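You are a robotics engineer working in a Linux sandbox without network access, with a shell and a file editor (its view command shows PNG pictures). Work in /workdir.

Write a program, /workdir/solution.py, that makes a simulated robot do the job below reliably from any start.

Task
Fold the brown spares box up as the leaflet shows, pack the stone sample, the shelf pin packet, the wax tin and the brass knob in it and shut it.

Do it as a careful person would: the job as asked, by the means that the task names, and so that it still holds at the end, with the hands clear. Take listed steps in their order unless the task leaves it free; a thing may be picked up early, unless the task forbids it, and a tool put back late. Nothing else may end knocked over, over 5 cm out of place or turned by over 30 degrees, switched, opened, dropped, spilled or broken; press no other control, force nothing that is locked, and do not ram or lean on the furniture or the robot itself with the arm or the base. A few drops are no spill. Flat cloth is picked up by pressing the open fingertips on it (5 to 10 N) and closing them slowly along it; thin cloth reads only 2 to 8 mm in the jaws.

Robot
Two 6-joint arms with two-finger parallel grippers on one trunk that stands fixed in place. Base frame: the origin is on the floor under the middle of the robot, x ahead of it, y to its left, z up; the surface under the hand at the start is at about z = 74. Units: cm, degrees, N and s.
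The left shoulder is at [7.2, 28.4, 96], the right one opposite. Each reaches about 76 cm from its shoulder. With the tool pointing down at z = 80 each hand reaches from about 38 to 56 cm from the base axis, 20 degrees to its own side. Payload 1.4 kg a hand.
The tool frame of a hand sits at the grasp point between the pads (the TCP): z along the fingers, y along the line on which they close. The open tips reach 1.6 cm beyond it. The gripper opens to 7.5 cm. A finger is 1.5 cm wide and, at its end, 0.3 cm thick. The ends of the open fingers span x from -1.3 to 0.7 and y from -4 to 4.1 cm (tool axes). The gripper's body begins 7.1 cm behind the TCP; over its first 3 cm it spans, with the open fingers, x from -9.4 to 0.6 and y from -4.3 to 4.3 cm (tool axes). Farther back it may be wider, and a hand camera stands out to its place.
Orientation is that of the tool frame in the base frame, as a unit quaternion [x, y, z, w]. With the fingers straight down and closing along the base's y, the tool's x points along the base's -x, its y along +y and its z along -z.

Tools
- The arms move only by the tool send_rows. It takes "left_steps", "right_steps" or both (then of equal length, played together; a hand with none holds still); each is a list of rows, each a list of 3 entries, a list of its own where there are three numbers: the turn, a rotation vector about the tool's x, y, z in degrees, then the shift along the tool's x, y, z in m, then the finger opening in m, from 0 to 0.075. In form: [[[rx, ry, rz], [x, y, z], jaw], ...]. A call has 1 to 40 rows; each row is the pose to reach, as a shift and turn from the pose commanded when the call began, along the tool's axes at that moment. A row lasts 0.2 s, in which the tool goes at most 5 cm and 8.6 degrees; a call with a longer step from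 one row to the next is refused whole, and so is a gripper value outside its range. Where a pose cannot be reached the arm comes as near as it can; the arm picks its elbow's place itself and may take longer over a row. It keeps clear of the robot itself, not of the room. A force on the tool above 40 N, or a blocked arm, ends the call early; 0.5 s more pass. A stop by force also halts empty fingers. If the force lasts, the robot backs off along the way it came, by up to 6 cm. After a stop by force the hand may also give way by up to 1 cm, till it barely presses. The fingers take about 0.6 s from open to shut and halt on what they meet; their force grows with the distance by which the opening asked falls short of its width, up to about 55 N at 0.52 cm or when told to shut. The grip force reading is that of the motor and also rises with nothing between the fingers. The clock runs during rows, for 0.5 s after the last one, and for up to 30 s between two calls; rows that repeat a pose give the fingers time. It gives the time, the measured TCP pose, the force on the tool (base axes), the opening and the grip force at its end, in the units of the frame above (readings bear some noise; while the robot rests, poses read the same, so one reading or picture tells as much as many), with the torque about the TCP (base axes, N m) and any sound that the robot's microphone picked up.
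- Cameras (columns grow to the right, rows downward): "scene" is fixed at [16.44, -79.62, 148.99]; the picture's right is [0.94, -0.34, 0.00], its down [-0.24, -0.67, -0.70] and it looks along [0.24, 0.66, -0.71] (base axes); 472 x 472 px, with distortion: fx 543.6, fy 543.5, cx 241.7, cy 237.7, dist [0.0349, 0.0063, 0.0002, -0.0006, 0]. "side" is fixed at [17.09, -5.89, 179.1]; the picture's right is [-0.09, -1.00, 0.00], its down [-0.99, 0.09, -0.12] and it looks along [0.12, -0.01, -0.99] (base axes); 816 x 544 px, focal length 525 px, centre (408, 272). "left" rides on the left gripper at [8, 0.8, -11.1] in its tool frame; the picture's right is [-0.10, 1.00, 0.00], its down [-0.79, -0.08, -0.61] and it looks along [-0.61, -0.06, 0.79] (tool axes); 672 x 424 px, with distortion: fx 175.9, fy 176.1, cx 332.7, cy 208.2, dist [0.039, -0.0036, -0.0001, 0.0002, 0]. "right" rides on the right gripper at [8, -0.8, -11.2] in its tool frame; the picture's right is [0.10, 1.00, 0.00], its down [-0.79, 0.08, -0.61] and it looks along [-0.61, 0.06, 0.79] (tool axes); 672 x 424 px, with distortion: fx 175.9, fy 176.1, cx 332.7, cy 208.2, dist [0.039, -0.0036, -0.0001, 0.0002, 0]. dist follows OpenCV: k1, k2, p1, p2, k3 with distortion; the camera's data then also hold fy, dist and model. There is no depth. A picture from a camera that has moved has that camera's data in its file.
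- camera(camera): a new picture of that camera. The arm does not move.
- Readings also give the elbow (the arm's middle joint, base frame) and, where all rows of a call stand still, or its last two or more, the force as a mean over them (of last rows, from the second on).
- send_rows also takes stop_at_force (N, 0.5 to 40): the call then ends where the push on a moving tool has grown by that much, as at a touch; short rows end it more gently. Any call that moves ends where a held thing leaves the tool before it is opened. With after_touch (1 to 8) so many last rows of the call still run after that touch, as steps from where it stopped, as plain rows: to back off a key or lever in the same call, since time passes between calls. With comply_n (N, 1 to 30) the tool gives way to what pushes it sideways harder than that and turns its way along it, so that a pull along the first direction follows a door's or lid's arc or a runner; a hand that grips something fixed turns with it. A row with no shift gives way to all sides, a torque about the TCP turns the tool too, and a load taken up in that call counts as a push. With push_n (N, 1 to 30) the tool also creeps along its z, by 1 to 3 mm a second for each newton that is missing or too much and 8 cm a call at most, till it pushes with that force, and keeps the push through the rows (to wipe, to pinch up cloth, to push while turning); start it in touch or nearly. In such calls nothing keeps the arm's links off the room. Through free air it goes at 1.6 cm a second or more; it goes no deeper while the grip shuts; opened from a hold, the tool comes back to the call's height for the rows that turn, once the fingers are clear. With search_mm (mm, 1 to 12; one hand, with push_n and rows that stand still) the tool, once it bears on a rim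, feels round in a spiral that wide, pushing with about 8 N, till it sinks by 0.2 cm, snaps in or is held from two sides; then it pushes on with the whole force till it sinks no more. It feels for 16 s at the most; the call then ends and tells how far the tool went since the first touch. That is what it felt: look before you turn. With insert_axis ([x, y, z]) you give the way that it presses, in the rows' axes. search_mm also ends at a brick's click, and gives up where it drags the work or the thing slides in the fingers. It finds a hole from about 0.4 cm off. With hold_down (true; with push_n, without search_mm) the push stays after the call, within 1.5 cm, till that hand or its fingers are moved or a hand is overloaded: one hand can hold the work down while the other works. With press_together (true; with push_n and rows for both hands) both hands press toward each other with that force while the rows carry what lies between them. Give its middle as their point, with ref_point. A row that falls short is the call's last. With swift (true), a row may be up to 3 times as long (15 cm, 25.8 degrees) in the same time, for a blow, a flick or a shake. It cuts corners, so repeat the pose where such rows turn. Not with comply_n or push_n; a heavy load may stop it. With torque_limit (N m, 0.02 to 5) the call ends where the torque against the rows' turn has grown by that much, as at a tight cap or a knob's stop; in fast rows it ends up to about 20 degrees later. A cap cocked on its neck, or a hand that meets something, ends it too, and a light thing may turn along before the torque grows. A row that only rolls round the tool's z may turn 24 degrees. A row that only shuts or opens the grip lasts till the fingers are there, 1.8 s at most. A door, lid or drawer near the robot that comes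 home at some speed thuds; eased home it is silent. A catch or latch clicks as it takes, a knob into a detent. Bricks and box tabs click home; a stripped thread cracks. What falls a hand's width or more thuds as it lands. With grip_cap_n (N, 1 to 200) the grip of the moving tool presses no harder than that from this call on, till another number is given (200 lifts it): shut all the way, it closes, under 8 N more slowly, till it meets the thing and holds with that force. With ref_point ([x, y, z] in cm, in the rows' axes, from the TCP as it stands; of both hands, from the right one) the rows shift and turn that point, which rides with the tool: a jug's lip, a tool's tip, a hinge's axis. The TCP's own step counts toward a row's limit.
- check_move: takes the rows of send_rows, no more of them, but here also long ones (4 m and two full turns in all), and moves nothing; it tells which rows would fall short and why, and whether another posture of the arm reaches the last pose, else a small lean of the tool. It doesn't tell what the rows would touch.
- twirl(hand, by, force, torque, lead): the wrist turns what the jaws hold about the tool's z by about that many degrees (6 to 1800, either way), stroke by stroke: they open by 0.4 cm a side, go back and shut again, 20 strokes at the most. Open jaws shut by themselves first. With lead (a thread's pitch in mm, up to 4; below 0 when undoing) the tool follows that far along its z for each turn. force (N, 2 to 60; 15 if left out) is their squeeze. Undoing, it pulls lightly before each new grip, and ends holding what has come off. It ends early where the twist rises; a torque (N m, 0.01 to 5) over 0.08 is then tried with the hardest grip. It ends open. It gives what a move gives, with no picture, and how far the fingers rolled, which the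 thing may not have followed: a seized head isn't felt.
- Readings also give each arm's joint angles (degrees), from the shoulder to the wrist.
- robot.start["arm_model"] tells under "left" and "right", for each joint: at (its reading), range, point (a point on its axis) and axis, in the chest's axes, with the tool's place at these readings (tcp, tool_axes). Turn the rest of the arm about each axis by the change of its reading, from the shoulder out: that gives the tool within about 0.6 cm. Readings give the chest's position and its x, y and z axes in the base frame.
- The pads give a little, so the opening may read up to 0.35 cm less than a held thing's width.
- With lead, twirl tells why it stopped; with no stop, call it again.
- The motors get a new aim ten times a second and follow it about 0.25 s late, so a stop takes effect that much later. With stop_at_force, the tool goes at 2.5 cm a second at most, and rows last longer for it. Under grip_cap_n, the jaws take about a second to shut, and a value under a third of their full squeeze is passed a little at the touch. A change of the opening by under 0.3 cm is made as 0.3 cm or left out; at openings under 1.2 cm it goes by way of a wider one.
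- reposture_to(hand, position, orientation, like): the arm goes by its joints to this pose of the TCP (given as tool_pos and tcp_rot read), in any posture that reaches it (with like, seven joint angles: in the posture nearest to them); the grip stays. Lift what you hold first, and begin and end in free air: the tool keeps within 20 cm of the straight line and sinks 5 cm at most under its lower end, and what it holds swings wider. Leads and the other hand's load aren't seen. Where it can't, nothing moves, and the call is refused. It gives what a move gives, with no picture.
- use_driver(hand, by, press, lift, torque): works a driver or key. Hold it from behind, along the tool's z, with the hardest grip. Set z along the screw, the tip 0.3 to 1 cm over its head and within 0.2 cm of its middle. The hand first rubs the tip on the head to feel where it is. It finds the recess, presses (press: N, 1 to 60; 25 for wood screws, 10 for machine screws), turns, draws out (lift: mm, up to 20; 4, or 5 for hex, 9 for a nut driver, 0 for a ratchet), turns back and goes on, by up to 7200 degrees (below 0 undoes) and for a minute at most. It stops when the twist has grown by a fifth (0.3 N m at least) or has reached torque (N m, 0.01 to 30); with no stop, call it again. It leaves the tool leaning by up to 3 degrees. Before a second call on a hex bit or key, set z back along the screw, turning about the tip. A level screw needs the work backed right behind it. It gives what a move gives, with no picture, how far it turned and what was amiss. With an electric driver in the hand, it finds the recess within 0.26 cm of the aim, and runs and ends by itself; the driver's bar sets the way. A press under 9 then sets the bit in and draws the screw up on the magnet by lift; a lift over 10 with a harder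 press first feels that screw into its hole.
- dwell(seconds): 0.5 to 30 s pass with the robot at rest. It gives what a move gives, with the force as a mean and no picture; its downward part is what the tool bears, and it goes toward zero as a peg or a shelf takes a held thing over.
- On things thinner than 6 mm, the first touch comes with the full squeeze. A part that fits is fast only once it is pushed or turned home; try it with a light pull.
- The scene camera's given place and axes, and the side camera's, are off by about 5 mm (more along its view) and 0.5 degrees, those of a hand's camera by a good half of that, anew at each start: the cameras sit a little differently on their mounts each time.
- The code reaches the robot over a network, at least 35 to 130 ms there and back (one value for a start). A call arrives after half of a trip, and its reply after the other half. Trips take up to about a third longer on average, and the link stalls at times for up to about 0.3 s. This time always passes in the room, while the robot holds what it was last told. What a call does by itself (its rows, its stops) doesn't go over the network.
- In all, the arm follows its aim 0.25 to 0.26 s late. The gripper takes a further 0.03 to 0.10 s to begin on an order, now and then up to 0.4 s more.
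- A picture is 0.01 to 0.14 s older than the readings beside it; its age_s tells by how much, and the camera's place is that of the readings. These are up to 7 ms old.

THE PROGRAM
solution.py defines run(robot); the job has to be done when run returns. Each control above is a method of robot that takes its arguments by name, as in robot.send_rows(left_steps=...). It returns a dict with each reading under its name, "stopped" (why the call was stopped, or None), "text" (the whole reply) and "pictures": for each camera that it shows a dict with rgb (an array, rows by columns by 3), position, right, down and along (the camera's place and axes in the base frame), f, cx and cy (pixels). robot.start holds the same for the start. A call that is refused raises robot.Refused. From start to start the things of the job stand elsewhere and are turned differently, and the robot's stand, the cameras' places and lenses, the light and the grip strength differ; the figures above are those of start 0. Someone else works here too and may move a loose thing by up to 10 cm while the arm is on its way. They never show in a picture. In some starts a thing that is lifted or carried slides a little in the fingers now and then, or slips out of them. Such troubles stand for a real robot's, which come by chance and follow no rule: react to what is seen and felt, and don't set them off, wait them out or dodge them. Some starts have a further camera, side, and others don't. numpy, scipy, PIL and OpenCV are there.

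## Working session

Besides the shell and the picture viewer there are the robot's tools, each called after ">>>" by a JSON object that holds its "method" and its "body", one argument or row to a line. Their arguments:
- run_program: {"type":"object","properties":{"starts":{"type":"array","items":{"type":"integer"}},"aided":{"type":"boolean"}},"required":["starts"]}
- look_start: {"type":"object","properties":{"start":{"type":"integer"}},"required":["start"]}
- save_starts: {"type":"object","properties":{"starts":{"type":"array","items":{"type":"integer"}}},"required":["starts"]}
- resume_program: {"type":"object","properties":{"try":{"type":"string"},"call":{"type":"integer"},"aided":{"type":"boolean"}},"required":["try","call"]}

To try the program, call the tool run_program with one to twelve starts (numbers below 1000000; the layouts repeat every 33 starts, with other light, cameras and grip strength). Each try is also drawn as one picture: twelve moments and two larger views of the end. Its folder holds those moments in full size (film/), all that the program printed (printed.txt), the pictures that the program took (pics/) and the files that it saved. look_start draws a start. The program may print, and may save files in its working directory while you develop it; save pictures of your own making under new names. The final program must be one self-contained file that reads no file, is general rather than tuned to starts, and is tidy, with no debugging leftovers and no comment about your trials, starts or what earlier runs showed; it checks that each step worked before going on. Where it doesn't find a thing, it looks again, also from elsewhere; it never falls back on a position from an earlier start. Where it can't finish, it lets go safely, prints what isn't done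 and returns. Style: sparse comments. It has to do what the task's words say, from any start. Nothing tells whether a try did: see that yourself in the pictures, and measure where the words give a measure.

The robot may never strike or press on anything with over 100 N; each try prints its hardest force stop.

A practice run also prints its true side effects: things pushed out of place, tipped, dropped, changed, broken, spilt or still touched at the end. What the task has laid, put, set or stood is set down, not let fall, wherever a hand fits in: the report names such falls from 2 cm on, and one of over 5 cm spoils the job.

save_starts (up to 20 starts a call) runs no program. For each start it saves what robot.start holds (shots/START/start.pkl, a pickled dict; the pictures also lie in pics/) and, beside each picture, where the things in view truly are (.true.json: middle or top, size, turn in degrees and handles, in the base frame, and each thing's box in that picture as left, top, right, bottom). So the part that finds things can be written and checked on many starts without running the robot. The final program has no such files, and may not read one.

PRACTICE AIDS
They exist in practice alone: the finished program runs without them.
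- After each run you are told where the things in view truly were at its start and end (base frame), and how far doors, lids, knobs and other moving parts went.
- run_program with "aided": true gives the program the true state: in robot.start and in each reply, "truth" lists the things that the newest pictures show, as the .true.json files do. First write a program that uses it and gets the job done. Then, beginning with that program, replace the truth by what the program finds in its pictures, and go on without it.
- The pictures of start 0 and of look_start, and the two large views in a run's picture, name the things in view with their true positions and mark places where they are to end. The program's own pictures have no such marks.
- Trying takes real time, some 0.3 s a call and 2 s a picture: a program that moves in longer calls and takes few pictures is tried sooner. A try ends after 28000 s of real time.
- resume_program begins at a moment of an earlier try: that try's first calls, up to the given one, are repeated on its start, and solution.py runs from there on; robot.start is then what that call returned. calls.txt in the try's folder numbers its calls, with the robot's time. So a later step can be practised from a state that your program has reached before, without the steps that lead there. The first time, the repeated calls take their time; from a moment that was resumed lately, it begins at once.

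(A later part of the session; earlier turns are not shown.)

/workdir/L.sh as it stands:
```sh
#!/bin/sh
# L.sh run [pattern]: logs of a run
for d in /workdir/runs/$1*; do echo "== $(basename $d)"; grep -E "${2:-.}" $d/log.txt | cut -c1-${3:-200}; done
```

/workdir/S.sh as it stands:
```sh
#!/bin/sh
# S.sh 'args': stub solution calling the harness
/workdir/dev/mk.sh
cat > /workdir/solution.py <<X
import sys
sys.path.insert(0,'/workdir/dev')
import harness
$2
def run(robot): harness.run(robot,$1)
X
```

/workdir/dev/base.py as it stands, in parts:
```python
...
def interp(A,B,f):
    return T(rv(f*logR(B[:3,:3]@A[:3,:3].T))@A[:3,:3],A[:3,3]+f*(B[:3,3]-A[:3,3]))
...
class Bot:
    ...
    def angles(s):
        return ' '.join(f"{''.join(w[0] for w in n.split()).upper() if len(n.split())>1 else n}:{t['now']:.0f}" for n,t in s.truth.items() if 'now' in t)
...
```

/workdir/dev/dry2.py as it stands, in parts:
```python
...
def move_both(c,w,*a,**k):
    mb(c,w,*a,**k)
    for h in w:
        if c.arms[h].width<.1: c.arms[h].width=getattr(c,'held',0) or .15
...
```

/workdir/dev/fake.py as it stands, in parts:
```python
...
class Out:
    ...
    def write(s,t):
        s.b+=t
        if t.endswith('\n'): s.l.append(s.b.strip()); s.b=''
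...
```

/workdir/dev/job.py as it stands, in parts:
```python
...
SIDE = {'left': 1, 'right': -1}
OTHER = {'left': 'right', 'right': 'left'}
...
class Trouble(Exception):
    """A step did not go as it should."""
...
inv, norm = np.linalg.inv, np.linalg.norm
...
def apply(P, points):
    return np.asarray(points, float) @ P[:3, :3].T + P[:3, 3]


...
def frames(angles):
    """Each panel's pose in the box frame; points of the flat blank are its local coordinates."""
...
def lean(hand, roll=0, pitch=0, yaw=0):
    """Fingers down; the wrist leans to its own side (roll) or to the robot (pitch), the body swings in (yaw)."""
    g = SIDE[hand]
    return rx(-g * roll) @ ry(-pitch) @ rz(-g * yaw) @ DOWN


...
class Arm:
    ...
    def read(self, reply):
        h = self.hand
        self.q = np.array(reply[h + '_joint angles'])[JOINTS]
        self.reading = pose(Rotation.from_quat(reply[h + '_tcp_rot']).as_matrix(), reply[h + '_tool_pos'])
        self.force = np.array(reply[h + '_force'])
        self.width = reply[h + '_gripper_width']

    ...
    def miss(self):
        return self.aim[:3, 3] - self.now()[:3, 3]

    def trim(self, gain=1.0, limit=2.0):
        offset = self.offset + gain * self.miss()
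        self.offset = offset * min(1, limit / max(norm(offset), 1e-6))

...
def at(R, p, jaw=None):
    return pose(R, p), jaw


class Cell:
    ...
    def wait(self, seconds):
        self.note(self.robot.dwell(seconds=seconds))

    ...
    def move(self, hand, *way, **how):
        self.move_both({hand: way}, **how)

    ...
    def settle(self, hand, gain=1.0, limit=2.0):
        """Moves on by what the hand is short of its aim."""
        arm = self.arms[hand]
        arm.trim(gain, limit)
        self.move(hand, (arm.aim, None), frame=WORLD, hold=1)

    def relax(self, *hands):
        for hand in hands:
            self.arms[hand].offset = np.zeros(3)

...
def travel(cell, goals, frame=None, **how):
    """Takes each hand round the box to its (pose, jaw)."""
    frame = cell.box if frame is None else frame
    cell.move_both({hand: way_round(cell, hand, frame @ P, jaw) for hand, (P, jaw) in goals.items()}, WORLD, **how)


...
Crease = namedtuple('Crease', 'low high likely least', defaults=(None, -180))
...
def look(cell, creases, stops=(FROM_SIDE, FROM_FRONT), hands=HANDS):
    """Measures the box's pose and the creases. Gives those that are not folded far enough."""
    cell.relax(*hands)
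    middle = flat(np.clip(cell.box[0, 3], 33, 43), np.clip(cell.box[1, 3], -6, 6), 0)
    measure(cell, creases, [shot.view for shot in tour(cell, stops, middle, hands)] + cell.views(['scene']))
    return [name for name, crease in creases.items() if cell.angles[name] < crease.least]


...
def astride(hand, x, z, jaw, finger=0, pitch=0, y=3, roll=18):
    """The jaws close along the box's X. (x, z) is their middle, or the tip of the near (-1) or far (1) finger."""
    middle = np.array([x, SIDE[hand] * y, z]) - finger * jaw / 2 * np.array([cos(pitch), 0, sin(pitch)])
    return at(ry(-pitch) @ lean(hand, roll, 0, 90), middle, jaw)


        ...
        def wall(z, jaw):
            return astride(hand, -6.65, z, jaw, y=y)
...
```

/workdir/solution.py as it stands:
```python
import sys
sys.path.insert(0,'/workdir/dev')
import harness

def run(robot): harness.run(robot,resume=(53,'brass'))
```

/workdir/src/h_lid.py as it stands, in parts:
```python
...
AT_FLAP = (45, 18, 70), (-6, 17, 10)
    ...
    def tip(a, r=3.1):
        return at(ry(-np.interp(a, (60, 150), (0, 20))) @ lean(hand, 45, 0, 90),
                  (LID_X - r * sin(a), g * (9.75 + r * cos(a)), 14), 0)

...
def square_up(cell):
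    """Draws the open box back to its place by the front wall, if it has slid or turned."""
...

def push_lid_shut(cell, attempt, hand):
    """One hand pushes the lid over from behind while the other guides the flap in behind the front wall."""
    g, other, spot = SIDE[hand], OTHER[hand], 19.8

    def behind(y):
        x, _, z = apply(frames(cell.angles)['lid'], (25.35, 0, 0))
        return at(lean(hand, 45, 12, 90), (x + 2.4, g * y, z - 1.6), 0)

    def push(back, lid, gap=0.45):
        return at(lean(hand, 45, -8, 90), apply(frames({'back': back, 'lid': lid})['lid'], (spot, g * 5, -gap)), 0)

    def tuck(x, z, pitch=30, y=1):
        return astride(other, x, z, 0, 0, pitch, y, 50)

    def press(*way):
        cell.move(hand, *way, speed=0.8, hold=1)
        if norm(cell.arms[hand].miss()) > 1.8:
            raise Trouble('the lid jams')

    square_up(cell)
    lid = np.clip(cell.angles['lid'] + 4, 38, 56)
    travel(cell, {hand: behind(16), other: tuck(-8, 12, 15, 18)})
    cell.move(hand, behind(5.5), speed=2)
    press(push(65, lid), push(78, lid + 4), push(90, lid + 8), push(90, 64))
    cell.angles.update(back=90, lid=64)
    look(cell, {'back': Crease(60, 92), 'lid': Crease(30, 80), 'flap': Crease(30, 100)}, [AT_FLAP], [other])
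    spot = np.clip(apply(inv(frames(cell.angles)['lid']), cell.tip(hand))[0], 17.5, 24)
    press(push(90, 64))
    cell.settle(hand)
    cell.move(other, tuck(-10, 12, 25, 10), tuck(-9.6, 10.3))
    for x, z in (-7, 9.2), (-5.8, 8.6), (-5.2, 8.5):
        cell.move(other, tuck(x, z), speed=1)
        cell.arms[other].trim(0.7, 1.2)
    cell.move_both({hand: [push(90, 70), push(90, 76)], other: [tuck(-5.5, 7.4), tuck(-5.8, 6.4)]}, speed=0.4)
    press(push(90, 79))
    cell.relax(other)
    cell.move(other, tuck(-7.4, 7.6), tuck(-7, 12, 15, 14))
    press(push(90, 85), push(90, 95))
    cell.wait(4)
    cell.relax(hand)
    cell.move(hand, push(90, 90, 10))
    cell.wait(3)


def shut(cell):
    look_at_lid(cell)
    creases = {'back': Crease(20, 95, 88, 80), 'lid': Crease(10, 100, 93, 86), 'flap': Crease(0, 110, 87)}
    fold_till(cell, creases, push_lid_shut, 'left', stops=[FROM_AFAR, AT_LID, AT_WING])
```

```bash
cd /workdir; cat src/g_walls.py; cat dev/dry2.py
```

```text
# ---------------------------------------------------------------- folding the walls

SPRING_BACK = 0.58
EAR_IN = 76
# the range of angles to search, the angle that a fold should leave, and the least that will do
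Crease = namedtuple('Crease', 'low high likely least', defaults=(None, -180))
FROM_SIDE = (35, 0, 90), (0, 14, 12)
FROM_FRONT = (10, 25, 0), (-4, 12, 12)


def measure(cell, creases, views):
    hoped = {name: crease.likely for name, crease in creases.items() if crease.likely is not None}
    locate(cell, views, {name: crease[:2] for name, crease in creases.items()}, {**cell.angles, **hoped})


def look(cell, creases, stops=(FROM_SIDE, FROM_FRONT), hands=HANDS):
    """Measures the box's pose and the creases. Gives those that are not folded far enough."""
    cell.relax(*hands)
    middle = flat(np.clip(cell.box[0, 3], 33, 43), np.clip(cell.box[1, 3], -6, 6), 0)
    measure(cell, creases, [shot.view for shot in tour(cell, stops, middle, hands)] + cell.views(['scene']))
    return [name for name, crease in creases.items() if cell.angles[name] < crease.least]


def pinch(along, broad, p):
    """A fingertip pose at p, from the way the fingers point and the way their broad side goes."""
    z = np.array(along) / norm(along)
    y = np.cross(broad, z)
    y /= norm(y)
    return pose(np.c_[np.cross(y, z), y, z], p)


def drawn_back(P, distance):
    return P @ shift(z=-distance)


def astride(hand, x, z, jaw, finger=0, pitch=0, y=3, roll=18):
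    """The jaws close along the box's X. (x, z) is their middle, or the tip of the near (-1) or far (1) finger."""
    middle = np.array([x, SIDE[hand] * y, z]) - finger * jaw / 2 * np.array([cos(pitch), 0, sin(pitch)])
    return at(ry(-pitch) @ lean(hand, roll, 0, 90), middle, jaw)


def shut_on_card(cell, hand, *way, force=200, most=0.45):
    cell.move(hand, *way, (way[-1][0], 0), speed=2, hold=3, grip_cap_n=force)
    if not 0.04 < cell.arms[hand].width < most:
        raise Trouble(f'the {hand} hand did not get hold of the card')


def take_card(cell, hand, P, force=200, gap=4, most=0.45):
    """Comes in along the fingers and pinches the card at P."""
    travel(cell, {hand: (drawn_back(P, 8), gap)})
    shut_on_card(cell, hand, (P, gap), force=force, most=most)


def let_go(cell, hand, gap=3, distance=8):
    P = cell.aim(hand)
    cell.move(hand, (P, gap), hold=1)
    cell.relax(hand)
    cell.move(hand, (drawn_back(P, distance), gap))


def side_grip(cell, hand, x, pitch=0, angle=88):
    g, name = SIDE[hand], hand + ' side'
    return frames({name: angle})[name] @ pinch((sin(pitch), -g * cos(pitch), 0), (1, 0, 0), (x, g * 12.6, CARD / 2))


def fold_side(cell, attempt, hand):
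    """Levers the side's edge off the table with one finger, then pushes the side over till it stays upright."""
    g, other, R = SIDE[hand], OTHER[hand], lean(hand, 55)
    rest = cell.angles.get(hand + ' side', 0)

    def tip(y, z):
        return at(R, (0, g * y, z) - R[:, 1] * g * 2, 4)

    def arc(r, start, end):
        return [tip(10.1 + r * cos(a), r * sin(a)) for a in sweep(start, end, 8)]

    def press(z):
        return at(lean(other, 15), (0, -g * 3, z), 0)

    cell.move_both({hand: [tip(17, 8), tip(17, 4)], other: [press(10), press(1.2)]})
    cell.move(other, press(-1.2), speed=1)
    cell.move(hand, tip(16.2, 1.2))
    cell.move(hand, tip(16.2, -0.8), speed=0.7, hold=1)
    table = -0.8 - cell.arms[hand].miss()[2]
    if rest < 15:
        low = table - 0.4 - 0.05 * attempt
        cell.move(hand, tip(16, low), tip(14, low), *arc(4.2, 8, 32), *arc(4.5, 40, 80), tip(16.5, 5), speed=0.8)
    fold = 156 + (min(2 * attempt + 88 - rest, 12) if rest > 70 else 0)
    cell.move(hand, tip(16.5, table + 0.25), tip(14, table + 0.25), speed=1)
    cell.move(hand, *arc(4, 15, fold), hold=1)
    cell.wait(6)
    cell.move(hand, *arc(4, 130, 60), tip(16, 9))
    cell.move(other, press(11))


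def fold_ear(cell, hand, end, fold):
    """Pinches the ear and turns it about its crease."""
    g, name, e = SIDE[hand], f'{hand} {end} ear', 1 if end == 'back' else -1
    G = pinch((0, -g, 0), (e, 0, 0), (e * 9.4, g * 13.3, CARD / 2))

    def grip(a):
        return frames({hand + ' side': 86, name: a})[name] @ G

    rest = cell.angles[name]
    start = max(rest, 28) if end == 'front' else rest
    around = pose(grip(start)[:3, :3], grip(rest)[:3, 3])
    cell.move(hand, (drawn_back(grip(90 if end == 'front' else start), 8), 7), (drawn_back(around, 6), 7))
    shut_on_card(cell, hand, (around, 7), (grip(start), 3), force=20)
    cell.move(hand, *[(grip(a), 0) for a in sweep(start, fold, 6.5)], spin=7)
    cell.wait(5)
    cell.move(hand, *[(grip(a), 0) for a in sweep(fold, SPRING_BACK * fold, 6.5)], spin=7)
    let_go(cell, hand, 2.5)


def fold_ears(cell, attempt, hand):
    other = OTHER[hand]
    take_card(cell, other, side_grip(cell, other, -1, 0, 84), 20)
    for end in 'back', 'front':
        if cell.angles[f'{hand} {end} ear'] < EAR_IN:
            fold_ear(cell, hand, end, 146 + 2 * min(attempt, 2))
    cell.move(other, (side_grip(cell, other, -1, 0, 98), 0), hold=2)
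    let_go(cell, other)


def tip_forward(cell, attempt, hand):
    """Tips the box onto its front, which creases the front wall and lifts its edge off the table."""
    G, most = side_grip(cell, hand, 0, -12, 86), 55 + 4 * min(attempt, 3)

    def tipped(a):
        return shift(a / 8, 0, min(a / 25, 1)) @ about(ry(-a), (-6.95, 0, 0)) @ G, 0

    take_card(cell, hand, G)
    cell.move(hand, *[tipped(a) for a in sweep(5, most, 5)])
    cell.wait(4)
    cell.box = shift(0.6) @ work_place(cell)
    cell.move(hand, *[tipped(a) for a in sweep(most - 5, 3, 5)])
    let_go(cell, hand)


def hold_down(cell, hand, x):
    """Holds the box by a side, pressing it on the table."""
    G = side_grip(cell, hand, x, 0, 89)
    take_card(cell, hand, G, 40)
    cell.move(hand, (drawn_back(G, -0.5), 0))


def crease_top(cell, attempt, hand):
    """Pinches the inner wall and bends it over the front wall till it keeps a square fold."""
    def near(x, z, jaw=7.4, pitch=0):
        return astride(hand, x, z, jaw, -1, pitch, 0, 33)

    def bent(front, tilt, wall=5.25):
        return near(-6.95 - wall * cos(front) + 2.6 * sin(tilt), 0.1 + wall * sin(front) + 2.6 * cos(tilt), 0, -tilt)

    front, top = cell.angles['front'], cell.angles.get('top', 0)
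    hold_down(cell, OTHER[hand], 2.8)
    travel(cell, {hand: astride(hand, -8, 13, 7.4, 0, 0, 10, 33)})
    if top < 30:
        cell.move(hand, near(-18.3, 9), near(-18.3, 2.3))
        cell.move(hand, *[near(-6.95 - 10.6 * cos(a), 10.7 * sin(a) - np.interp(a, (20, 62), (1.4, 2.7)))
                          for a in range(22, 95, 8)], speed=1.5)
        cell.move(hand, near(-6.6, 7.95, 0), jaw_speed=1, hold=2, grip_cap_n=200)
        cell.move(hand, *[bent(*a, 4.8) for a in ((100, 15), (100, 30), (80, 34))], speed=1)
    else:
        take_card(cell, hand, bent(front, front + top - 90)[0], gap=5)
    cell.move(hand, bent(55, 40, 4.9), bent(30, 47, 4.9), bent(8, 53, 5), bent(-8, 55, 5), speed=1, hold=1)
    cell.wait(5)
    cell.move(hand, bent(20, 50), bent(40, 50), bent(56, 50), bent(34, 33), speed=1)
    let_go(cell, hand)
    let_go(cell, OTHER[hand])


def roll_inner(cell, hand):
    """One finger stands the front wall up, the other rolls the inner wall down behind the ears."""
    arm = cell.arms[hand]

    def near(x, z, jaw=7.4, pitch=0):
        return astride(hand, x, z, jaw, -1, pitch)

    cell.move(hand, near(-13.4, 10.5), near(-13.4, 1.3), grip_cap_n=30)
    cell.move(hand, *[near(-7.05 - 5.3 * cos(a), max(1.3, 5.3 * sin(a) - 1.2)) for a in range(30, 88, 8)], speed=1)
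    for stop in ((-7.3, 4.3, 7.4, 38), (-7.3, 4.3, 7.4, 38), (-7.4, 4.2, 4.6, 38), (-7.3, 4, 4.4, 18),
                 (-7.2, 3.6, 4.2, 4), (-7.1, 2.8, 3.5), (-7.05, 2.2, 2.7), (-7.05, 1.8, 1.6)):
        arm.trim(0.7, 1.6)
        cell.move(hand, near(*stop), speed=1, jaw_speed=0.5)
        if arm.width > stop[2] + 0.7:
            raise Trouble('the inner wall jams')


def latch_inner(cell, attempt, hand):
    """Squeezes the doubled wall and drags its inner side down till both tabs click into the floor."""
    hold_down(cell, OTHER[hand], 2.8)
    travel(cell, {hand: astride(hand, -10, 13, 7.4, y=12)})
    if cell.angles['front'] < 80:
        cell.clicks = 0
        roll_inner(cell, hand)
    else:
        cell.move(hand, astride(hand, -6.3, 9, 4), astride(hand, -6.3, 2.5, 4))
    for y, force in (3, 12), (3, 17), (5.5, 14), (2, 22):
        if cell.clicks >= 2:
            break

        def wall(z, jaw):
            return astride(hand, -6.65, z, jaw, y=y)
        cell.relax(hand)
        cell.move(hand, wall(1.7, 2.4), wall(0.6, 2.4), speed=1, jaw_speed=1, hold=1)
        cell.move(hand, wall(0.8, 1.4), wall(1.4, 0.6), wall(1.9, 0), speed=0.3, hold=3, grip_cap_n=25)
        cell.move(hand, wall(1.9, 0), hold=2, grip_cap_n=force)
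        cell.move(hand, wall(0, 0), speed=0.3, hold=1)
        cell.move(hand, wall(0.6, 0), wall(0.6, 2.4))
    let_go(cell, hand, 3, 9)
    let_go(cell, OTHER[hand])


def fold_till(cell, creases, action, *arguments, stops=(FROM_SIDE, FROM_FRONT), done=lambda: True):
    """Tries a fold, with a look after each try."""
    for attempt in range(5):
        try:
            action(cell, attempt, *arguments)
        except Trouble as trouble:
            print(trouble)
            withdraw(cell)
            with suppress(Trouble):
                measure(cell, creases, cell.views())
        short = look(cell, creases, stops)
        if not short and done():
            return
    raise Trouble(f'the {(short or list(creases))[0]} does not stay folded')


def put_side_up(cell, hand):
    creases = {hand + ' side': Crease(0, 110, 87, 84), hand + ' front ear': Crease(-40, 5),
               hand + ' back ear': Crease(-40, 5)}
    fold_till(cell, creases, fold_side, hand)


def put_ears_in(cell, hand):
    creases = {f'{hand} {end} ear': Crease(-30, 110, 85, EAR_IN) for end in ('front', 'back')}
    fold_till(cell, {**creases, 'left side': Crease(70, 100), 'right side': Crease(70, 100)}, fold_ears, hand)


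def start_front(cell):
    fold_till(cell, {'front': Crease(0, 50, 24, 16), 'right side': Crease(70, 100)}, tip_forward, 'right')


def start_inner(cell):
    fold_till(cell, {'front': Crease(5, 60, 25), 'top': Crease(0, 120, 82, 70)}, crease_top, 'left')


def put_front_up(cell):
    creases = {'front': Crease(10, 100, 90, 84), 'top': Crease(60, 110, 90), 'inner': Crease(-10, 110, 90, 60)}
    fold_till(cell, creases, latch_inner, 'left', done=lambda: cell.clicks >= 2)
# dry run of the fold steps: python3 dry2.py first last cx [cy yaw]
from fake import *
AFTER={'sideR':{'right side':87,'right front ear':-10,'right back ear':-10},'sideL':{'left side':87,'left front ear':-10,'left back ear':-10},
 'earsL':{'left front ear':85,'left back ear':84},'earsR':{'right front ear':85,'right back ear':84},'tip':{'front':24},'crease':{'top':85,'inner':4},
 'roll':{'front':90,'top':92,'inner':87,'left front ear':90,'right front ear':90,'left side':90,'right side':90},'back':{'back':30,'lid':5},
 'up':{'back':80,'lid':9},'wingL':{'left wing':90},'wingR':{'right wing':90},'flap':{'back':35,'lid':28,'flap':65},'shut':{'back':88,'lid':94,'flap':87}}
cur={}
def locate(c,v,s,*g):
    if s.get('lid')==(30,80): return {n:np.array([10.,10]) for n in NAMES}
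    c.clicks=2*(cur.get('front')==90); c.angles.update(cur); return {n:np.array([10.,10]) for n in NAMES}
job.locate=locate
mb=job.Cell.move_both
def move_both(c,w,*a,**k):
    mb(c,w,*a,**k)
    for h in w:
        if c.arms[h].width<.1: c.arms[h].width=getattr(c,'held',0) or .15
job.Cell.move_both=move_both
fs=job.free_slot
def free_slot(c,*a):
    c.last=fs(c,*a); print('slot',a,np.round(c.last,1)); return c.last
job.free_slot=free_slot
def go(first,last,cx,cy=0,yaw=0,verbose=False):
    c=dry_cell(flat(cx,cy,yaw)); c.things={n:flat(*p) for n,p in zip(THINGS,((30,27,40),(44,-31,-20),(50,30,0),(33,-40,0)))}; job.spot_near=lambda c,v,n,w,r:c.things[n] if r!=10 else c.box@pose(rz(-c.last[2]),(*c.last[:2],0)); c.limit=cx+29.85; job.ready(c); names=[s[0] for s in job.STEPS]
    for s in job.STEPS[:names.index(last)+1]:
        if names.index(s[0])<names.index(first): c.angles.update(AFTER.get(s[0],{})); continue
        c.held=THINGS[s[2]].pinch[1]+.3 if s[1] is job.pack else 0; cur.clear(); cur.update(AFTER.get(s[0],{})); t=c.robot.t
        try: s[1](c,*s[2:]); print(s[0],round(c.robot.t-t),*sorted(set(warnings())))
        except Trouble as e:
            print(s[0],'!!',e,[f'{f.name}:{f.lineno}' for f in traceback.extract_tb(e.__traceback__) if f.filename.endswith('job.py') and f.name not in('move','move_both','plan','solve')]); warnings(); c.angles.update(cur)
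            c2=dry_cell(c.box,c.angles); c2.limit=c.limit; c2.things=c.things; c=c2; job.ready(c)
    return c
if __name__=='__main__': go(sys.argv[1],sys.argv[2],*map(float,sys.argv[3:]))
```

```bash
cd /workdir; python3 - <<'E'
import re
p='src/h_lid.py'; s=open(p).read()
a=s.index('def push_lid_shut'); b=s.index('def shut(cell)')
s=s[:a]+'''def push_lid_shut(cell, attempt, hand):
    """One hand pushes the lid over from behind while the other guides the flap's edge in behind the front wall."""
    g, other, spot = SIDE[hand], OTHER[hand], 19.8

    def behind(y):
        x, _, z = apply(frames(cell.angles)['lid'], (25.35, 0, 0))
        return at(lean(hand, 45, 12, 90), (x + 2.4, g * y, z - 1.6), 0)

    def push(back, lid, gap=0.45):
        return at(lean(hand, 45, -8, 90), apply(frames({'back': back, 'lid': lid})['lid'], (spot, g * 4.5, -gap)), 0)

    def tuck(x, z, pitch=30, y=-2):
        return astride(other, x, z, 0, 0, pitch, y, 50)

    def press(*way):
        cell.move(hand, *way, speed=0.8, hold=1)
        if norm(cell.arms[hand].miss()) > 1.8:
            raise Trouble('the lid jams')

    square_up(cell)
    lid = np.clip(cell.angles['lid'] + 4, 38, 52)
    travel(cell, {hand: behind(16), other: tuck(-8, 12, 15, 18)})
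    cell.move(hand, behind(5.5), speed=2)
    press(push(65, lid), push(78, lid + 3), push(90, lid + 6), push(90, 59))
    cell.angles.update(back=90, lid=60)
    look(cell, {'lid': Crease(30, 80)}, [AT_FLAP], [other])
    spot = np.clip(apply(inv(frames(cell.angles)['lid']), cell.tip(hand))[0], 17.5, 24)
    press(push(90, 60))
    cell.settle(hand)
    x, _, z = apply(frames({**cell.angles, 'lid': 60})['flap'], (29.85, 0, 0))
    cell.move(other, tuck(-10.5, 11, 20, 13), tuck(-10.5, z - 1.6, 25, 8), tuck(x - 1.6, z - 1.6))
    for k in 0, 0.5, 1:
        cell.arms[other].trim(0.7, 1.2)
        cell.move(other, tuck(x + k * (-5.6 - x), np.interp(k, (0, 0.5, 1), (z - 1.6, z / 2 + 2.3, 6.6))), speed=0.6)
    cell.settle(other, 0.7, 1.2)
    cell.move_both({hand: [push(90, 72), push(90, 79)], other: [tuck(-5.7, 6.6), tuck(-6.3, 6.6)]}, speed=0.4, hold=1)
    cell.relax(other)
    cell.move(other, tuck(-7.8, 7.2), tuck(-8, 12, 15, 14))
    press(push(90, 85), push(90, 95))
    cell.wait(4)
    cell.relax(hand)
    cell.move(hand, push(90, 90, 10))
    cell.wait(3)


'''+s[b:]
open(p,'w').write(s)
E
sed -i "s/s.get('lid')==(30,80)/s.get('lid')==(30,80)/" dev/dry2.py
./S.sh "resume=(53,'brass')"; cd dev; python3 dry2.py shut shut 38.3; python3 dry2.py shut shut 37.4 0 5;  python3 dry2.py shut shut 37.4 2 -5; cat fake.py | head -60
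```

```text
shut 47
shut 47
the right hand would meet the robot at [26.2 -5.1 80.6]
shut 35
# ideal robot for dry runs: checks reach, steps and the hands' gap
import harness,sys
from harness import *
from truths import start
class Fake:
    Refused=RuntimeError
    def __init__(s): s.start=start(23); s.n=0; s.t=0; s.truth={}
def dry_cell(box,angles={},quiet=True):
    c=job.Cell(Fake()); c.box=box; c.angles=dict(angles); c.limit=62
    def sync():
        for a in c.arms.values(): a.q=a.q_sent; a.reading=a.chain(a.q)[0]; a.width=a.jaw
    def send_rows(**k):
        for h in HANDS:
            rows=k.get(h+'_steps')
            if not rows: continue
            P=[np.eye(4)]+[pose(turn(r[0]),np.array(r[1])*100) for r in rows]
            m=np.max([apart(a,b) for a,b in zip(P,P[1:])],0)
            if m[0]>5 or m[1]>8.6: log('   STEP',where(),m)
            n=len(rows)
        c.robot.t+=.2*n+.6; c.robot.n+=1
        return dict(stopped=None,text='')
    c.robot.send_rows=send_rows; c.robot.reposture_to=lambda **k:dict(text='')
    def dwell(seconds): c.robot.t+=seconds; return dict(text='')
    c.robot.dwell=dwell
    c.note=lambda r:(sync(),r)[1]; c.shoot=lambda cam:job.Shot(cam,None,None,None,None); c.calibrate=lambda s:None
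    for h in HANDS: c.jump(h,pose(DOWN,(30,SIDE[h]*20,97)))
    sync(); return c
class Out:
    def __init__(s): s.l=[]; s.b=''
    def write(s,t):
        s.b+=t
        if t.endswith('\n'): s.l.append(s.b.strip()); s.b=''
    def flush(s): pass
harness.LOG=Out(); harness.patch()
def warnings():
    w=[l for l in harness.LOG.l if l.startswith(('NEAR','TABLE','STEP'))]; harness.LOG.l=[]; return w
```

```bash
cd /workdir; python3 - <<'E'
p='src/h_lid.py'; s=open(p).read()
s=s.replace("tuck(-10.5, 11, 20, 13), tuck(-10.5, z - 1.6, 25, 8), tuck(x - 1.6, z - 1.6))","tuck(x - 1.5, 11, 20, 13), tuck(x - 1.5, z - 1.6, 20, 8), tuck(x - 1.3, z - 1.6, 25))")
open(p,'w').write(s)
E
./S.sh "resume=(53,'brass')"; cd dev; python3 dry2.py shut shut 38.3; python3 dry2.py shut shut 37.4 0 5;  python3 dry2.py shut shut 37.4 2 -5
```

```text
shut 47
shut 47
shut 46
```

>>> {"method": "resume_program", "body": {
  "try": "053_start27",
  "call": 420,
  "aided": true
}}

```text
start 27: the program ran to its end; ended at 842 s after 36 calls; force stops 0; side effects: none; picture: runs/056_start27/film.png
truly, at the start (base frame, cm): brown spares box middle [44.7, 9.8, 74.1], turned -81.0 degrees; stone sample middle [55.1, 30.5, 74.9], turned 66.0 degrees; brown spares box inside top [44.8, 9.9, 74.2], turned -81.0 degrees; shelf pin packet middle [69.1, 31.5, 74.9], turned -98.0 degrees; wax tin middle [54.6, -15.6, 74.9], turned 160.0 degrees; brass knob middle [39.7, -14.7, 75.0], turned 29.0 degrees; brown spares box right front ear middle [37.1, -4.2, 74.1], turned to -0.0 degrees (shut 90.0, open 0.0); brown spares box left front ear middle [33.2, 20.9, 74.1], turned to -0.0 degrees (shut 90.0, open 0.0); brown spares box right side middle [46.6, -2.7, 74.1], turned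 to 0.0 degrees (shut 90.0, open 0.0); brown spares box left side middle [42.7, 22.4, 74.1], turned to 0.0 degrees (shut 90.0, open 0.0); brown spares box inner wall middle [29.7, 7.5, 74.1], turned to -0.0 degrees (shut 90.0, open 0.0); brown spares box wall top middle [32.4, 7.9, 74.1], turned to -0.0 degrees (shut 90.0, open 0.0); brown spares box front wall middle [35.2, 8.4, 74.1], turned to -0.0 degrees (shut 90.0, open 0.0); brown spares box left back ear middle [52.1, 23.8, 74.1], turned to 0.0 degrees (shut 90.0, open 0.0); brown spares box right back ear middle [56.0, -1.2, 74.1], turned to 0.0 degrees (shut 90.0, open 0.0); brown spares box back wall middle [54.1, 11.3, 74.1], turned to -0.0 degrees (shut 90.0, open 0.0)
truly, at the end (base frame, cm): brown spares box middle [39.7, 0.6, 74.1], turned -90.0 degrees; stone sample middle [41.7, 5.8, 75.1], turned 0.0 degrees; shelf pin packet middle [36.5, 6.1, 75.1], turned -90.0 degrees; brass knob middle [36.6, -4.8, 75.2], turned -1.0 degrees; brown spares box left lid wing middle [40.0, 10.3, 77.0], turned to 92.9 degrees (shut 90.0, open 0.0); brown spares box left side middle [39.7, 10.8, 76.7], turned to 89.8 degrees (shut 90.0, open 0.0); brown spares box right lid wing middle [40.1, -8.9, 77.0], turned to 95.3 degrees (shut 90.0, open 0.0); brown spares box right side middle [39.8, -9.5, 76.7], turned to 89.7 degrees (shut 90.0, open 0.0); brown spares box wall top middle [33.0, 0.6, 79.3], turned to 88.7 degrees (shut 90.0, open 0.0); brown spares box lid middle [40.3, 0.6, 79.0], turned to 94.9 degrees (shut 90.0, open 0.0); brown spares box left back ear middle [46.5, 8.0, 76.7], turned to 89.5 degrees (shut 90.0, open 0.0); brown spares box front wall middle [32.7, 0.6, 76.7], turned to 89.5 degrees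 (shut 90.0, open 0.0); brown spares box lid flap middle [33.6, 0.6, 76.5], turned to 85.0 degrees (shut 90.0, open 0.0); brown spares box back wall middle [46.8, 0.7, 76.7], turned to 87.8 degrees (shut 90.0, open 0.0)
truly, parts that move: brown spares box right front ear turns from 90 (shut) to 0 (open) degrees: -0 at the start, -0 to 89.6 on the way, 89.6 at the end; brown spares box left front ear turns from 90 (shut) to 0 (open) degrees: -0 at the start, -0 to -0 on the way, -0 at the end; brown spares box right side turns from 90 (shut) to 0 (open) degrees: 0 at the start, 0 to 89.8 on the way, 89.7 at the end; brown spares box left side turns from 90 (shut) to 0 (open) degrees: 0 at the start, 0 to 89.9 on the way, 89.8 at the end; brown spares box inner wall turns from 90 (shut) to 0 (open) degrees: -0 at the start, -0 to 90.6 on the way, 90.5 at the end; brown spares box wall top turns from 90 (shut) to 0 (open) degrees: -0 at the start, -0 to 88.7 on the way, 88.7 at the end; brown spares box front wall turns from 90 (shut) to 0 (open) degrees: -0 at the start, -0 to 89.5 on the way, 89.5 at the end; brown spares box left back ear turns from 90 (shut) to 0 (open) degrees: 0 at the start, 0 to 90 on the way, 89.5 at the end
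```

```bash
cd /workdir; ./L.sh 056 . 175 | head -32
```

```text
== 056_start27
427 SEEN look_at_lid:1657 38.8,-0.1,-0.7 err -0.9,-0.8,-0.7 sup 452/582 back:39[40](29/35) lid:27[26](23/26) flap:63[64](46/49) LW:95[93](48/52) RW:97[95](31/37)
428 push_lid_shut:1750 L 18.8,16.0,13.8 e-0.0,-0.0,0.1 w2.39 F[-6  0 -1] R -8.2,-18.0,11.9 e-0.2,-0.0,-0.1 w0.56 F[-1  1  0] | 39.7,0.7,0 RFE:90 LFE:90 RS:90 LS:90 inner:91 to
429 push_lid_shut:1751 L 18.8,5.5,13.8 e-0.0,-0.0,0.1 w0.00 F[-6  1  0] | 39.7,0.7,0 
430 push_lid_shut:1752 L 0.8,4.5,9.6 e0.1,-0.0,-0.1 w0.00 F[4 0 0] | 39.7,0.7,0 LBE:90 back:90 lid:60
433 SEEN push_lid_shut:1754 38.8,-0.1,-0.8 err -0.9,-0.8,-0.8 sup 90/113 lid:61[60](8/9)
434 push_lid_shut:1756 L 0.9,4.4,9.5 e0.2,-0.1,-0.0 w0.00 F[1 0 1] | 39.7,0.7,0 
435 push_lid_shut:1757 L 0.8,4.4,9.5 e-0.0,-0.1,-0.0 w0.00 F[ 4 -1  0] | 39.7,0.7,0 
436 push_lid_shut:1759 R -9.7,2.1,8.0 e-0.2,0.1,0.1 w1.89 F[-1 -2  1] | 39.7,0.7,0 
437 push_lid_shut:1762 R -8.3,1.8,7.7 e-0.0,-0.2,-0.2 w0.00 F[-1 -1  2] | 39.7,0.7,0 
438 push_lid_shut:1762 R -7.1,2.0,6.9 e-0.2,0.0,-0.1 w0.00 F[-3  0  2] | 39.7,0.7,0 flap:81
439 push_lid_shut:1762 R -5.9,2.0,6.4 e-0.3,0.0,-0.2 w0.00 F[-2 -3  0] | 39.7,0.7,0 flap:99
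440 push_lid_shut:1763 R -5.7,2.0,6.5 e-0.1,0.0,-0.1 w0.00 F[-3  0 -5] | 39.7,0.7,0 
441 push_lid_shut:1764 L 0.2,4.3,7.5 e0.5,-0.2,0.2 w0.00 F[1 1 3] R -6.4,1.8,6.4 e-0.1,-0.2,-0.2 w0.00 F[ 1  1 -3] | 39.7,0.6,0 lid:77
442 push_lid_shut:1766 R -7.3,-13.8,12.3 e0.7,0.2,0.3 w0.00 F[ 0  0 -3] | 39.7,0.6,0 
443 push_lid_shut:1767 L -0.5,4.3,5.4 e-0.0,-0.2,0.2 w0.00 F[0 0 6] | 39.7,0.6,0 back:88 flap:85 lid:95
444 wait 4 | 39.7,0.6,0 
445 push_lid_shut:1770 L -0.2,4.4,15.4 e0.3,-0.1,-0.0 w0.00 F[ 0 -1 -2] | 39.7,0.6,0 
446 wait 3 | 39.7,0.6,0 
456 SEEN fold_till:1474 38.8,-0.1,-0.7 err -0.9,-0.7,-0.7 sup 339/422 back:89[88](1/1) lid:92[95](71/90) flap:76[85](34/36)
456 SEEN shut 38.8,-0.1,-0.7 err -0.9,-0.7,-0.7
STATE shut call 456 t 841 | 39.7,0.6,0 RFE:90 LFE:90 RS:90 LS:90 inner:90 top:89 front:90 LBE:90 RBE:90 back:88 LW:93 flap:85 lid:95 RW:95
END t 841 real 93 calls 456
```

```bash
cd /workdir; cat src/e_things.py src/f_blank.py; sed -n '/^Thing = /,/^def thing_mask/p' src/c_vision.py | head -40; cat dev/mk.sh
```

```text
# ---------------------------------------------------------------- handling the things

SURVEY = [((0, 0, 0), (33, 17, 98)), ((10, 22, 25), (42, 16, 98)), ((-10, 5, -15), (38, 32, 98)),
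          ((15, 0, 75), (33, 20, 94))]


def raised(P, height):
    return shift(z=height) @ P


def home(hand, jaw=None):
    return at(lean(hand, 0, 0, 15), (34, SIDE[hand] * 25, TABLE + 15), jaw)


def spot_near(cell, views, name, where, within):
    x, y = where[:2, 3]
    return find_thing(views, name, (x - within, x + within), (y - within, y + within))


def search(cell, names):
    """Looks the table over, from more and more places, till these things are found."""
    views = []
    for stop in SURVEY:
        views += [shot.view for shot in tour(cell, [stop], WORLD)] + cell.views(['scene'])
        cell.things.update({name: find_thing(views, name) for name in names})
        if all(cell.things[name] is not None for name in names):
            return
    raise Trouble('the ' + ' and the '.join(name for name in names if cell.things[name] is None) + ' cannot be found')


def leeway(cell, name, P):
    """The room that the open gripper at P has from the table, the other things and the raised card."""
    points = apply(P, gripper_skin(OPEN))
    low = points[points[:, 2] < TABLE + 2.4]
    gaps = [norm(low[:, :2] - where[:2, 3], axis=1).min() - radius(other)
            for other, where in cell.things.items() if other != name and where is not None]
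    if cell.angles:
        gaps.append(card_distance(placed(cell.box, cell.angles), points[points[:, 2] > TABLE + 1.5]).min() - 0.5)
    return min(gaps + [2]) if points[:, 2].min() > TABLE + 0.1 else -9


def bearing(cell, hand, where):
    x, y, _ = where[:3, 3] - cell.arms[hand].points[0]
    return np.degrees(np.arctan2(y, x))


def grasps(cell, hand, name, tilts, crosswise):
    """Fingertip poses in the thing's frame that take it by its sides, the handiest first."""
    where, thing = cell.things[name], THINGS[name]
    found = []
    for yaw in range(0, 360, 15 if thing.round else 90 if crosswise and thing.size[1] < 6 else 180):
        twist = wrap(yaw_of(where) + yaw - bearing(cell, hand, where))
        for tilt in tilts:
            for roll in (0, -np.sign(twist) * 10) if tilt else (0,):
                height = thing.pinch[0] + 0.4 * sin(tilt) + 0.05 * abs(roll)
                G = pose(rz(yaw)) @ pose(rx(-roll) @ ry(-tilt) @ DOWN, (0.6 * sin(tilt), 0, height))
                room = leeway(cell, name, where @ G)
                if room > -0.5 and abs(twist) < 135:
                    found.append((abs(tilt) + 2 * abs(roll) + abs(twist) / 8 + 40 * max(0, 1 - room), G))
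    return [G for _, G in sorted(found, key=lambda f: f[0])]


def approach(cell, hand, name, tilts, crosswise):
    """Brings the open hand over the thing and gives the grasp, or None if there is none within reach."""
    for G in grasps(cell, hand, name, tilts, crosswise):
        P = cell.things[name] @ G
        for way in [(raised(P, 9), OPEN)], [home(hand, OPEN), (raised(P, 9), OPEN)]:
            if cell.reaches({hand: way + [(P, OPEN), (raised(shift(0.4) @ P, 3), OPEN)]}):
                cell.move(hand, *way, frame=WORLD, hold=1)
                return G
    return None


def pull_in(cell, hand, name):
    """Draws a thing that lies too far or too near for a grasp along with the fingertips."""
    where = cell.things[name]
    way_in = np.array([38, SIDE[hand] * 33, TABLE]) - where[:3, 3]
    along, length = way_in / norm(way_in), min(norm(way_in), 11)
    rim = -(solid(name) @ where[:3, :3].T @ along).min()
    leans = [(rz(bearing(cell, hand, where)) @ ry(-tilt) @ DOWN, tilt) for tilt in (20, 32, 42, 48)]
    for R, tilt in leans + [(lean(hand, 0, -25, 90), 25)]:
        behind = rim + 1.8 + 1.6 * sin(tilt) / cos(tilt)
        start, end = (pose(R, where[:3, 3] + d * along + (0, 0, 0.9)) for d in (-behind, length - behind + 1))
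        down, pull = [home(hand, 2), (raised(start, 6), 2), (raised(start, 2), 2)], [(start, 2), (end, 2)]
        if cell.reaches({hand: down + pull}):
            cell.move(hand, *down, frame=WORLD)
            cell.move(hand, *pull, frame=WORLD, speed=1)
            cell.move(hand, (shift(*-along) @ end, 2), (raised(end, 9), OPEN), frame=WORLD, hold=1)
            cell.things[name] = spot_near(cell, cell.views([hand]), name, shift(*along * length / 2) @ where, 12)
            return
    raise Trouble(f'the {name} is out of reach')


def pick(cell, name, tilts=(0,), crosswise=False):
    """Takes the thing by its sides, still on the table. Gives the hand and the grasp."""
    _, least, most, force = THINGS[name].pinch
    for _ in range(6):
        if cell.things[name] is None:
            search(cell, [name])
        hand = 'left' if cell.things[name][1, 3] > 0 else 'right'
        arm = cell.arms[hand]
        cell.relax(hand)
        G = approach(cell, hand, name, tilts, crosswise)
        if G is None:
            pull_in(cell, hand, name)
            continue
        for height, within in (3, 1.5), (2.6, 0.8):
            before = cell.things[name]
            seen = cell.things[name] = spot_near(cell, cell.views([hand]), name, before, 13)
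            if seen is None:
                break
            swing = 0 if THINGS[name].round else wrap(yaw_of(seen) - yaw_of(before), 180)
            seen = cell.things[name] = flat(*seen[:2, 3], yaw_of(before) + swing)
            if apart(seen, before)[0] > within or abs(swing) > 12 or not cell.reaches({hand: [(seen @ G, OPEN)]}):
                break
            cell.move(hand, (raised(seen @ G, height), OPEN), frame=WORLD, speed=2, hold=1)
            arm.trim()
        else:
            cell.move(hand, (seen @ G, OPEN), frame=WORLD, speed=0.6, hold=1)
            if arm.miss()[2] > -0.7:
                cell.move(hand, (seen @ G, 0), frame=WORLD, hold=4, grip_cap_n=force)
                if least < arm.width < most:
                    cell.relax(hand)
                    return hand, G
                cell.move(hand, (arm.aim, OPEN), frame=WORLD, hold=1)
        cell.move(hand, (shift(z=TABLE + 9 - arm.aim[2, 3]) @ arm.aim, OPEN), frame=WORLD)
    raise Trouble(f'the {name} could not be taken')


def carry(cell, hand, name, way, **how):
    """Moves a held thing, and checks that it is still in the fingers."""
    cell.move(hand, *[(P, 0) for P in way], frame=WORLD, **how)
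    if cell.arms[hand].width < THINGS[name].pinch[1] - 0.4:
        cell.things[name] = None
        raise Trouble(f'the {name} slipped out of the fingers')


def set_down(cell, hand, name, P, gap=OPEN, rise=8):
    """Lowers the held thing from just above to the fingertip pose P, and lets it go."""
    arm = cell.arms[hand]
    arm.trim()
    carry(cell, hand, name, [raised(P, 0.05)], speed=1, hold=1)
    jaw = min(arm.width + gap, OPEN)
    cell.move(hand, (P, jaw), frame=WORLD, hold=2)
    cell.relax(hand)
    cell.move(hand, (raised(P, rise), jaw), frame=WORLD, hold=1)


def park(cell, name, is_free):
    """Sets a thing aside, where it is out of the way and easy to take again."""
    hand, G = pick(cell, name, (0, 12, 24, 34, 43), True)
    where, g = cell.things[name], SIDE[hand]
    others = [P[:2, 3] for other, P in cell.things.items() if other != name and P is not None]
    spots = [np.array((x, g * y)) for x in range(28, 52, 2) for y in range(26, 47, 2)]
    spots = [p for p in spots if is_free(p, radius(name) + 1) and all(norm(p - q) > 10 for q in others)]
    for p in sorted(spots, key=lambda p: norm(p - where[:2, 3]) + norm(p - (38, g * 30))):
        heading = yaw_of((where @ G)[:3, :3] @ DOWN)
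        for swing in sorted((0, -heading / 2, -heading), key=lambda a: abs(heading + a)):
            goal = flat(*p, yaw_of(where) + swing)
            way = [raised(where @ G, 2.8), raised(goal @ G, 2.8)]
            if cell.reaches({hand: [(P, 0) for P in way + [goal @ G, raised(goal @ G, 8)]]}):
                carry(cell, hand, name, way, speed=2, hold=1)
                set_down(cell, hand, name, goal @ G)
                cell.things[name] = spot_near(cell, cell.views([hand]), name, goal, 6)
                cell.move(hand, home(hand, OPEN), frame=WORLD)
                return
    set_down(cell, hand, name, where @ G)
    raise Trouble(f'there is no room to set the {name} aside')


# ---------------------------------------------------------------- laying the blank out

TABLE_GRID = table_grid((0, 80), (-70, 70), 1)
MIDDLE = shift(6)


def survey(cell):
    """Finds the blank, the things and the free table, and learns the errors of the arms."""
    for hand in sorted(HANDS, key=lambda h: SIDE[h] * cell.arms[h].reading[1, 3]):
        cell.jump(hand, pose(DOWN, (30, SIDE[hand] * 20, 97)))
    shots = [cell.shoot('scene')] + tour(cell, SURVEY, WORLD) + [cell.shoot('scene')]
    views = [shot.view for shot in shots]

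    def fit(box):
        total = 0
        for shot in shots:
            shot.view.camera = cell.camera_of(shot)
            good, due = align(shot.view, box, True)
            total += 2 * good - due
        return total
    cell.box = max(blank_guesses(views), key=fit)
    cell.calibrate(shots)
    cell.limit = leaflet_foot(views, far_extent(cell.box, {}) - 1) - 1.2
    cell.things = {name: find_thing(views, name) for name in THINGS}
    cell.table = table_map(views, TABLE_GRID) > 0.55
    for name, where in cell.things.items():
        if where is not None:
            cell.table |= norm(TABLE_GRID - where[:3, 3], axis=2) < radius(name) + 3


def work_place(cell):
    return flat(min(39, cell.limit - far_extent(WORLD, {})), 0, 0)


def stroke(box, goal, limit, most):
    """Poses of the blank on its way toward the goal, turning by so much at the most."""
    swing = np.clip(wrap(yaw_of(goal) - yaw_of(box)), -most, most)
    a, b = (box @ MIDDLE)[:2, 3], (goal @ MIDDLE)[:2, 3]
    path = [flat(*a + k * (b - a), yaw_of(box) + k * swing) @ inv(MIDDLE) for k in np.linspace(0, 1, 9)]
    return [box] + [shift(min(0, limit - far_extent(P, {}))) @ P for P in path[1:]]


def clear_table(cell):
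    """Sets aside what lies where the blank and the hands will go, or is awkward to reach."""
    path = [cell.box]
    for _ in range(4):
        path += stroke(path[-1], work_place(cell), cell.limit, 56)
    swept = np.concatenate([placed(P, {}) for P in path]).reshape(len(path), -1, 4, 4)

    def out_of_the_way(p, room):
        return abs(p[1]) - room > 23 and all(card_distance(panels, [(*p, TABLE)])[0] > room + 1.5 for panels in swept)

    def is_free(p, room):
        return out_of_the_way(p, room) and cell.table[norm(TABLE_GRID[..., :2] - p, axis=2) < room + 1].all()

    missing = [name for name, P in cell.things.items() if P is None]
    if missing:
        search(cell, missing)
    cell.move_both({hand: [home(hand, OPEN)] for hand in HANDS}, WORLD)
    for name in sorted(THINGS, key=lambda n: -abs(cell.things[n][1, 3])):
        p = cell.things[name][:2, 3]
        if not out_of_the_way(p, radius(name)) or norm(abs(p) - (6, 30)) > 46:
            park(cell, name, is_free)


def press_spots(box, swing, widest):
    """Two spots on the blank, far apart, that lie left and right of each other halfway through a turn."""
    pivot = np.array([np.clip(apply(inv(box), (36, 0, TABLE))[0], -3, 15), 0, 0])
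    ring, panels = [(2 * cos(a), 2 * sin(a), 0) for a in range(0, 360, 45)], placed(WORLD, {})
    spots = {}
    for hand, g in SIDE.items():
        line = [pivot + rz(-yaw_of(box) - swing / 2) @ (0, g * r, 0) for r in np.arange(widest, 6, -1)]
        spots[hand] = next((p for p in line if card_distance(panels, p + ring).max() < 0.3), line[-1])
    return spots


def drag(cell, goal):
    """One stroke toward the goal with two fingertips pressed on the flat blank."""
    def ways(*stops):
        return {hand: [at(lean(hand, 15), apply(P, spots[hand]) + (0, 0, z), 0) for P, z in stops] for hand in HANDS}

    for widest, most in (17, 56), (14, 40), (12, 25), (9, 15):
        path = stroke(cell.box, goal, cell.limit, most)
        spots = press_spots(cell.box, wrap(yaw_of(path[-1]) - yaw_of(cell.box)), widest)
        if cell.reaches(ways((cell.box, 7), *[(P, -0.5) for P in path], (path[-1], 5))):
            break
    cell.move_both(ways((cell.box, 7), (cell.box, 1.5)), WORLD)
    cell.move_both(ways((cell.box, -0.5)), WORLD, speed=0.7, hold=1)
    for hand, arm in cell.arms.items():
        arm.offset = np.array([0, 0, cell.tip(hand)[2] - 0.35])
    cell.move_both(ways(*[(P, 0) for P in path]), WORLD, speed=1.2, hold=1)
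    for arm in cell.arms.values():
        arm.offset[:2] = arm.miss()[:2].clip(-1.5, 1.5) * 0.7
    cell.move_both(ways((path[-1], 0)), WORLD, hold=1)
    for arm in cell.arms.values():
        arm.offset[:2] = 0
    cell.move_both(ways((path[-1], 0), (path[-1], 5)), WORLD)
    cell.box = path[-1]


def lay_out(cell):
    """Slides and turns the blank to the place where both hands can work on it."""
    goal = work_place(cell)
    for _ in range(8):
        x, y, _, _, _, yaw = difference(goal, cell.box)
        if -1 < x < 1.2 and abs(y) < 2 and abs(yaw) < 4:
            return
        drag(cell, goal)
        ready(cell)
        locate(cell, cell.views(), {})
    raise Trouble('the flat box does not slide into place')


CLOSE_UPS = [((10, 0, 0), (-4, 12, 16)), ((45, -10, 0), (-2, 12, 8)), ((20, 10, 45), (0, 12, 10)),
             ((15, 0, 90), (-4, 13, 8)), ((5, 10, 10), (4, 9, 9)), ((30, 0, -20), (-2, 9, 10))]


def close_look(cell):
    shots = tour(cell, CLOSE_UPS)
    ready(cell)
    cell.calibrate(shots + [cell.shoot('scene')])
Thing = namedtuple('Thing', 'size round pinch slot')
THINGS = {
    'stone sample': Thing((5, 7, 1.8), False, (0.5, 4.4, 5.4, 25), (2.1, 90)),
    'shelf pin packet': Thing((5.4, 4, 1.8), False, (0.5, 3.4, 5.8, 8), (-3.3, 0)),
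    'wax tin': Thing((5, 5, 1.9), True, (0.5, 4.4, 5.4, 15), (2.1, 90)),
    'brass knob': Thing((3.4, 3.4, 2), True, (1.15, 1.1, 2.3, 20), (-3.3, 0)),
}


def ramp(x, zero, one):
    return np.clip((x - zero) / (one - zero), 0, 1)


def likeness(view, name):
    """How much each pixel looks like the thing (0 to 1); with no name, like the table or the card."""
    red, yellow, light = cv2.split(view.cues)
    if name == 'stone sample':
        return ramp(light, -0.5, -0.75) * ramp(abs(red + 0.02), 0.2, 0.1) * ramp(yellow, 0.06, -0.02)
    if name == 'shelf pin packet':
        return ramp(red + yellow, -0.25, -0.55)
    if name == 'wax tin':
        return ramp(yellow, -0.02, -0.08) * ramp(red, -0.2, -0.1) * ramp(light, -0.85, -0.55)
    if name == 'brass knob':
        return ramp(yellow - 0.5 * red, 0.2, 0.38)
    return ramp(yellow, -0.09, -0.03) * ramp(light, -1.2, -0.8) * ramp(yellow - 0.5 * red, 0.38, 0.2)


def solid(name):
    """Corners of the thing, with its width along y."""
    (width, length, height), is_round = THINGS[name][:2]
    if not is_round:
        return np.array([(x * length / 2, y * width / 2, z) for x in (-1, 1) for y in (-1, 1) for z in (0, height)])
    rings = ((1.5, 0), (1.7, 0.4), (0.8, 2)) if name == 'brass knob' else ((2.45, 1.1), (2.45, 1.9))
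    return np.array([(r * cos(a), r * sin(a), z) for r, z in rings for a in range(0, 360, 20)])


def radius(name):
    return norm(solid(name)[:, :2], axis=1).max()


#!/bin/sh
cat /workdir/src/[a-z]_*.py > /workdir/dev/job.py
```

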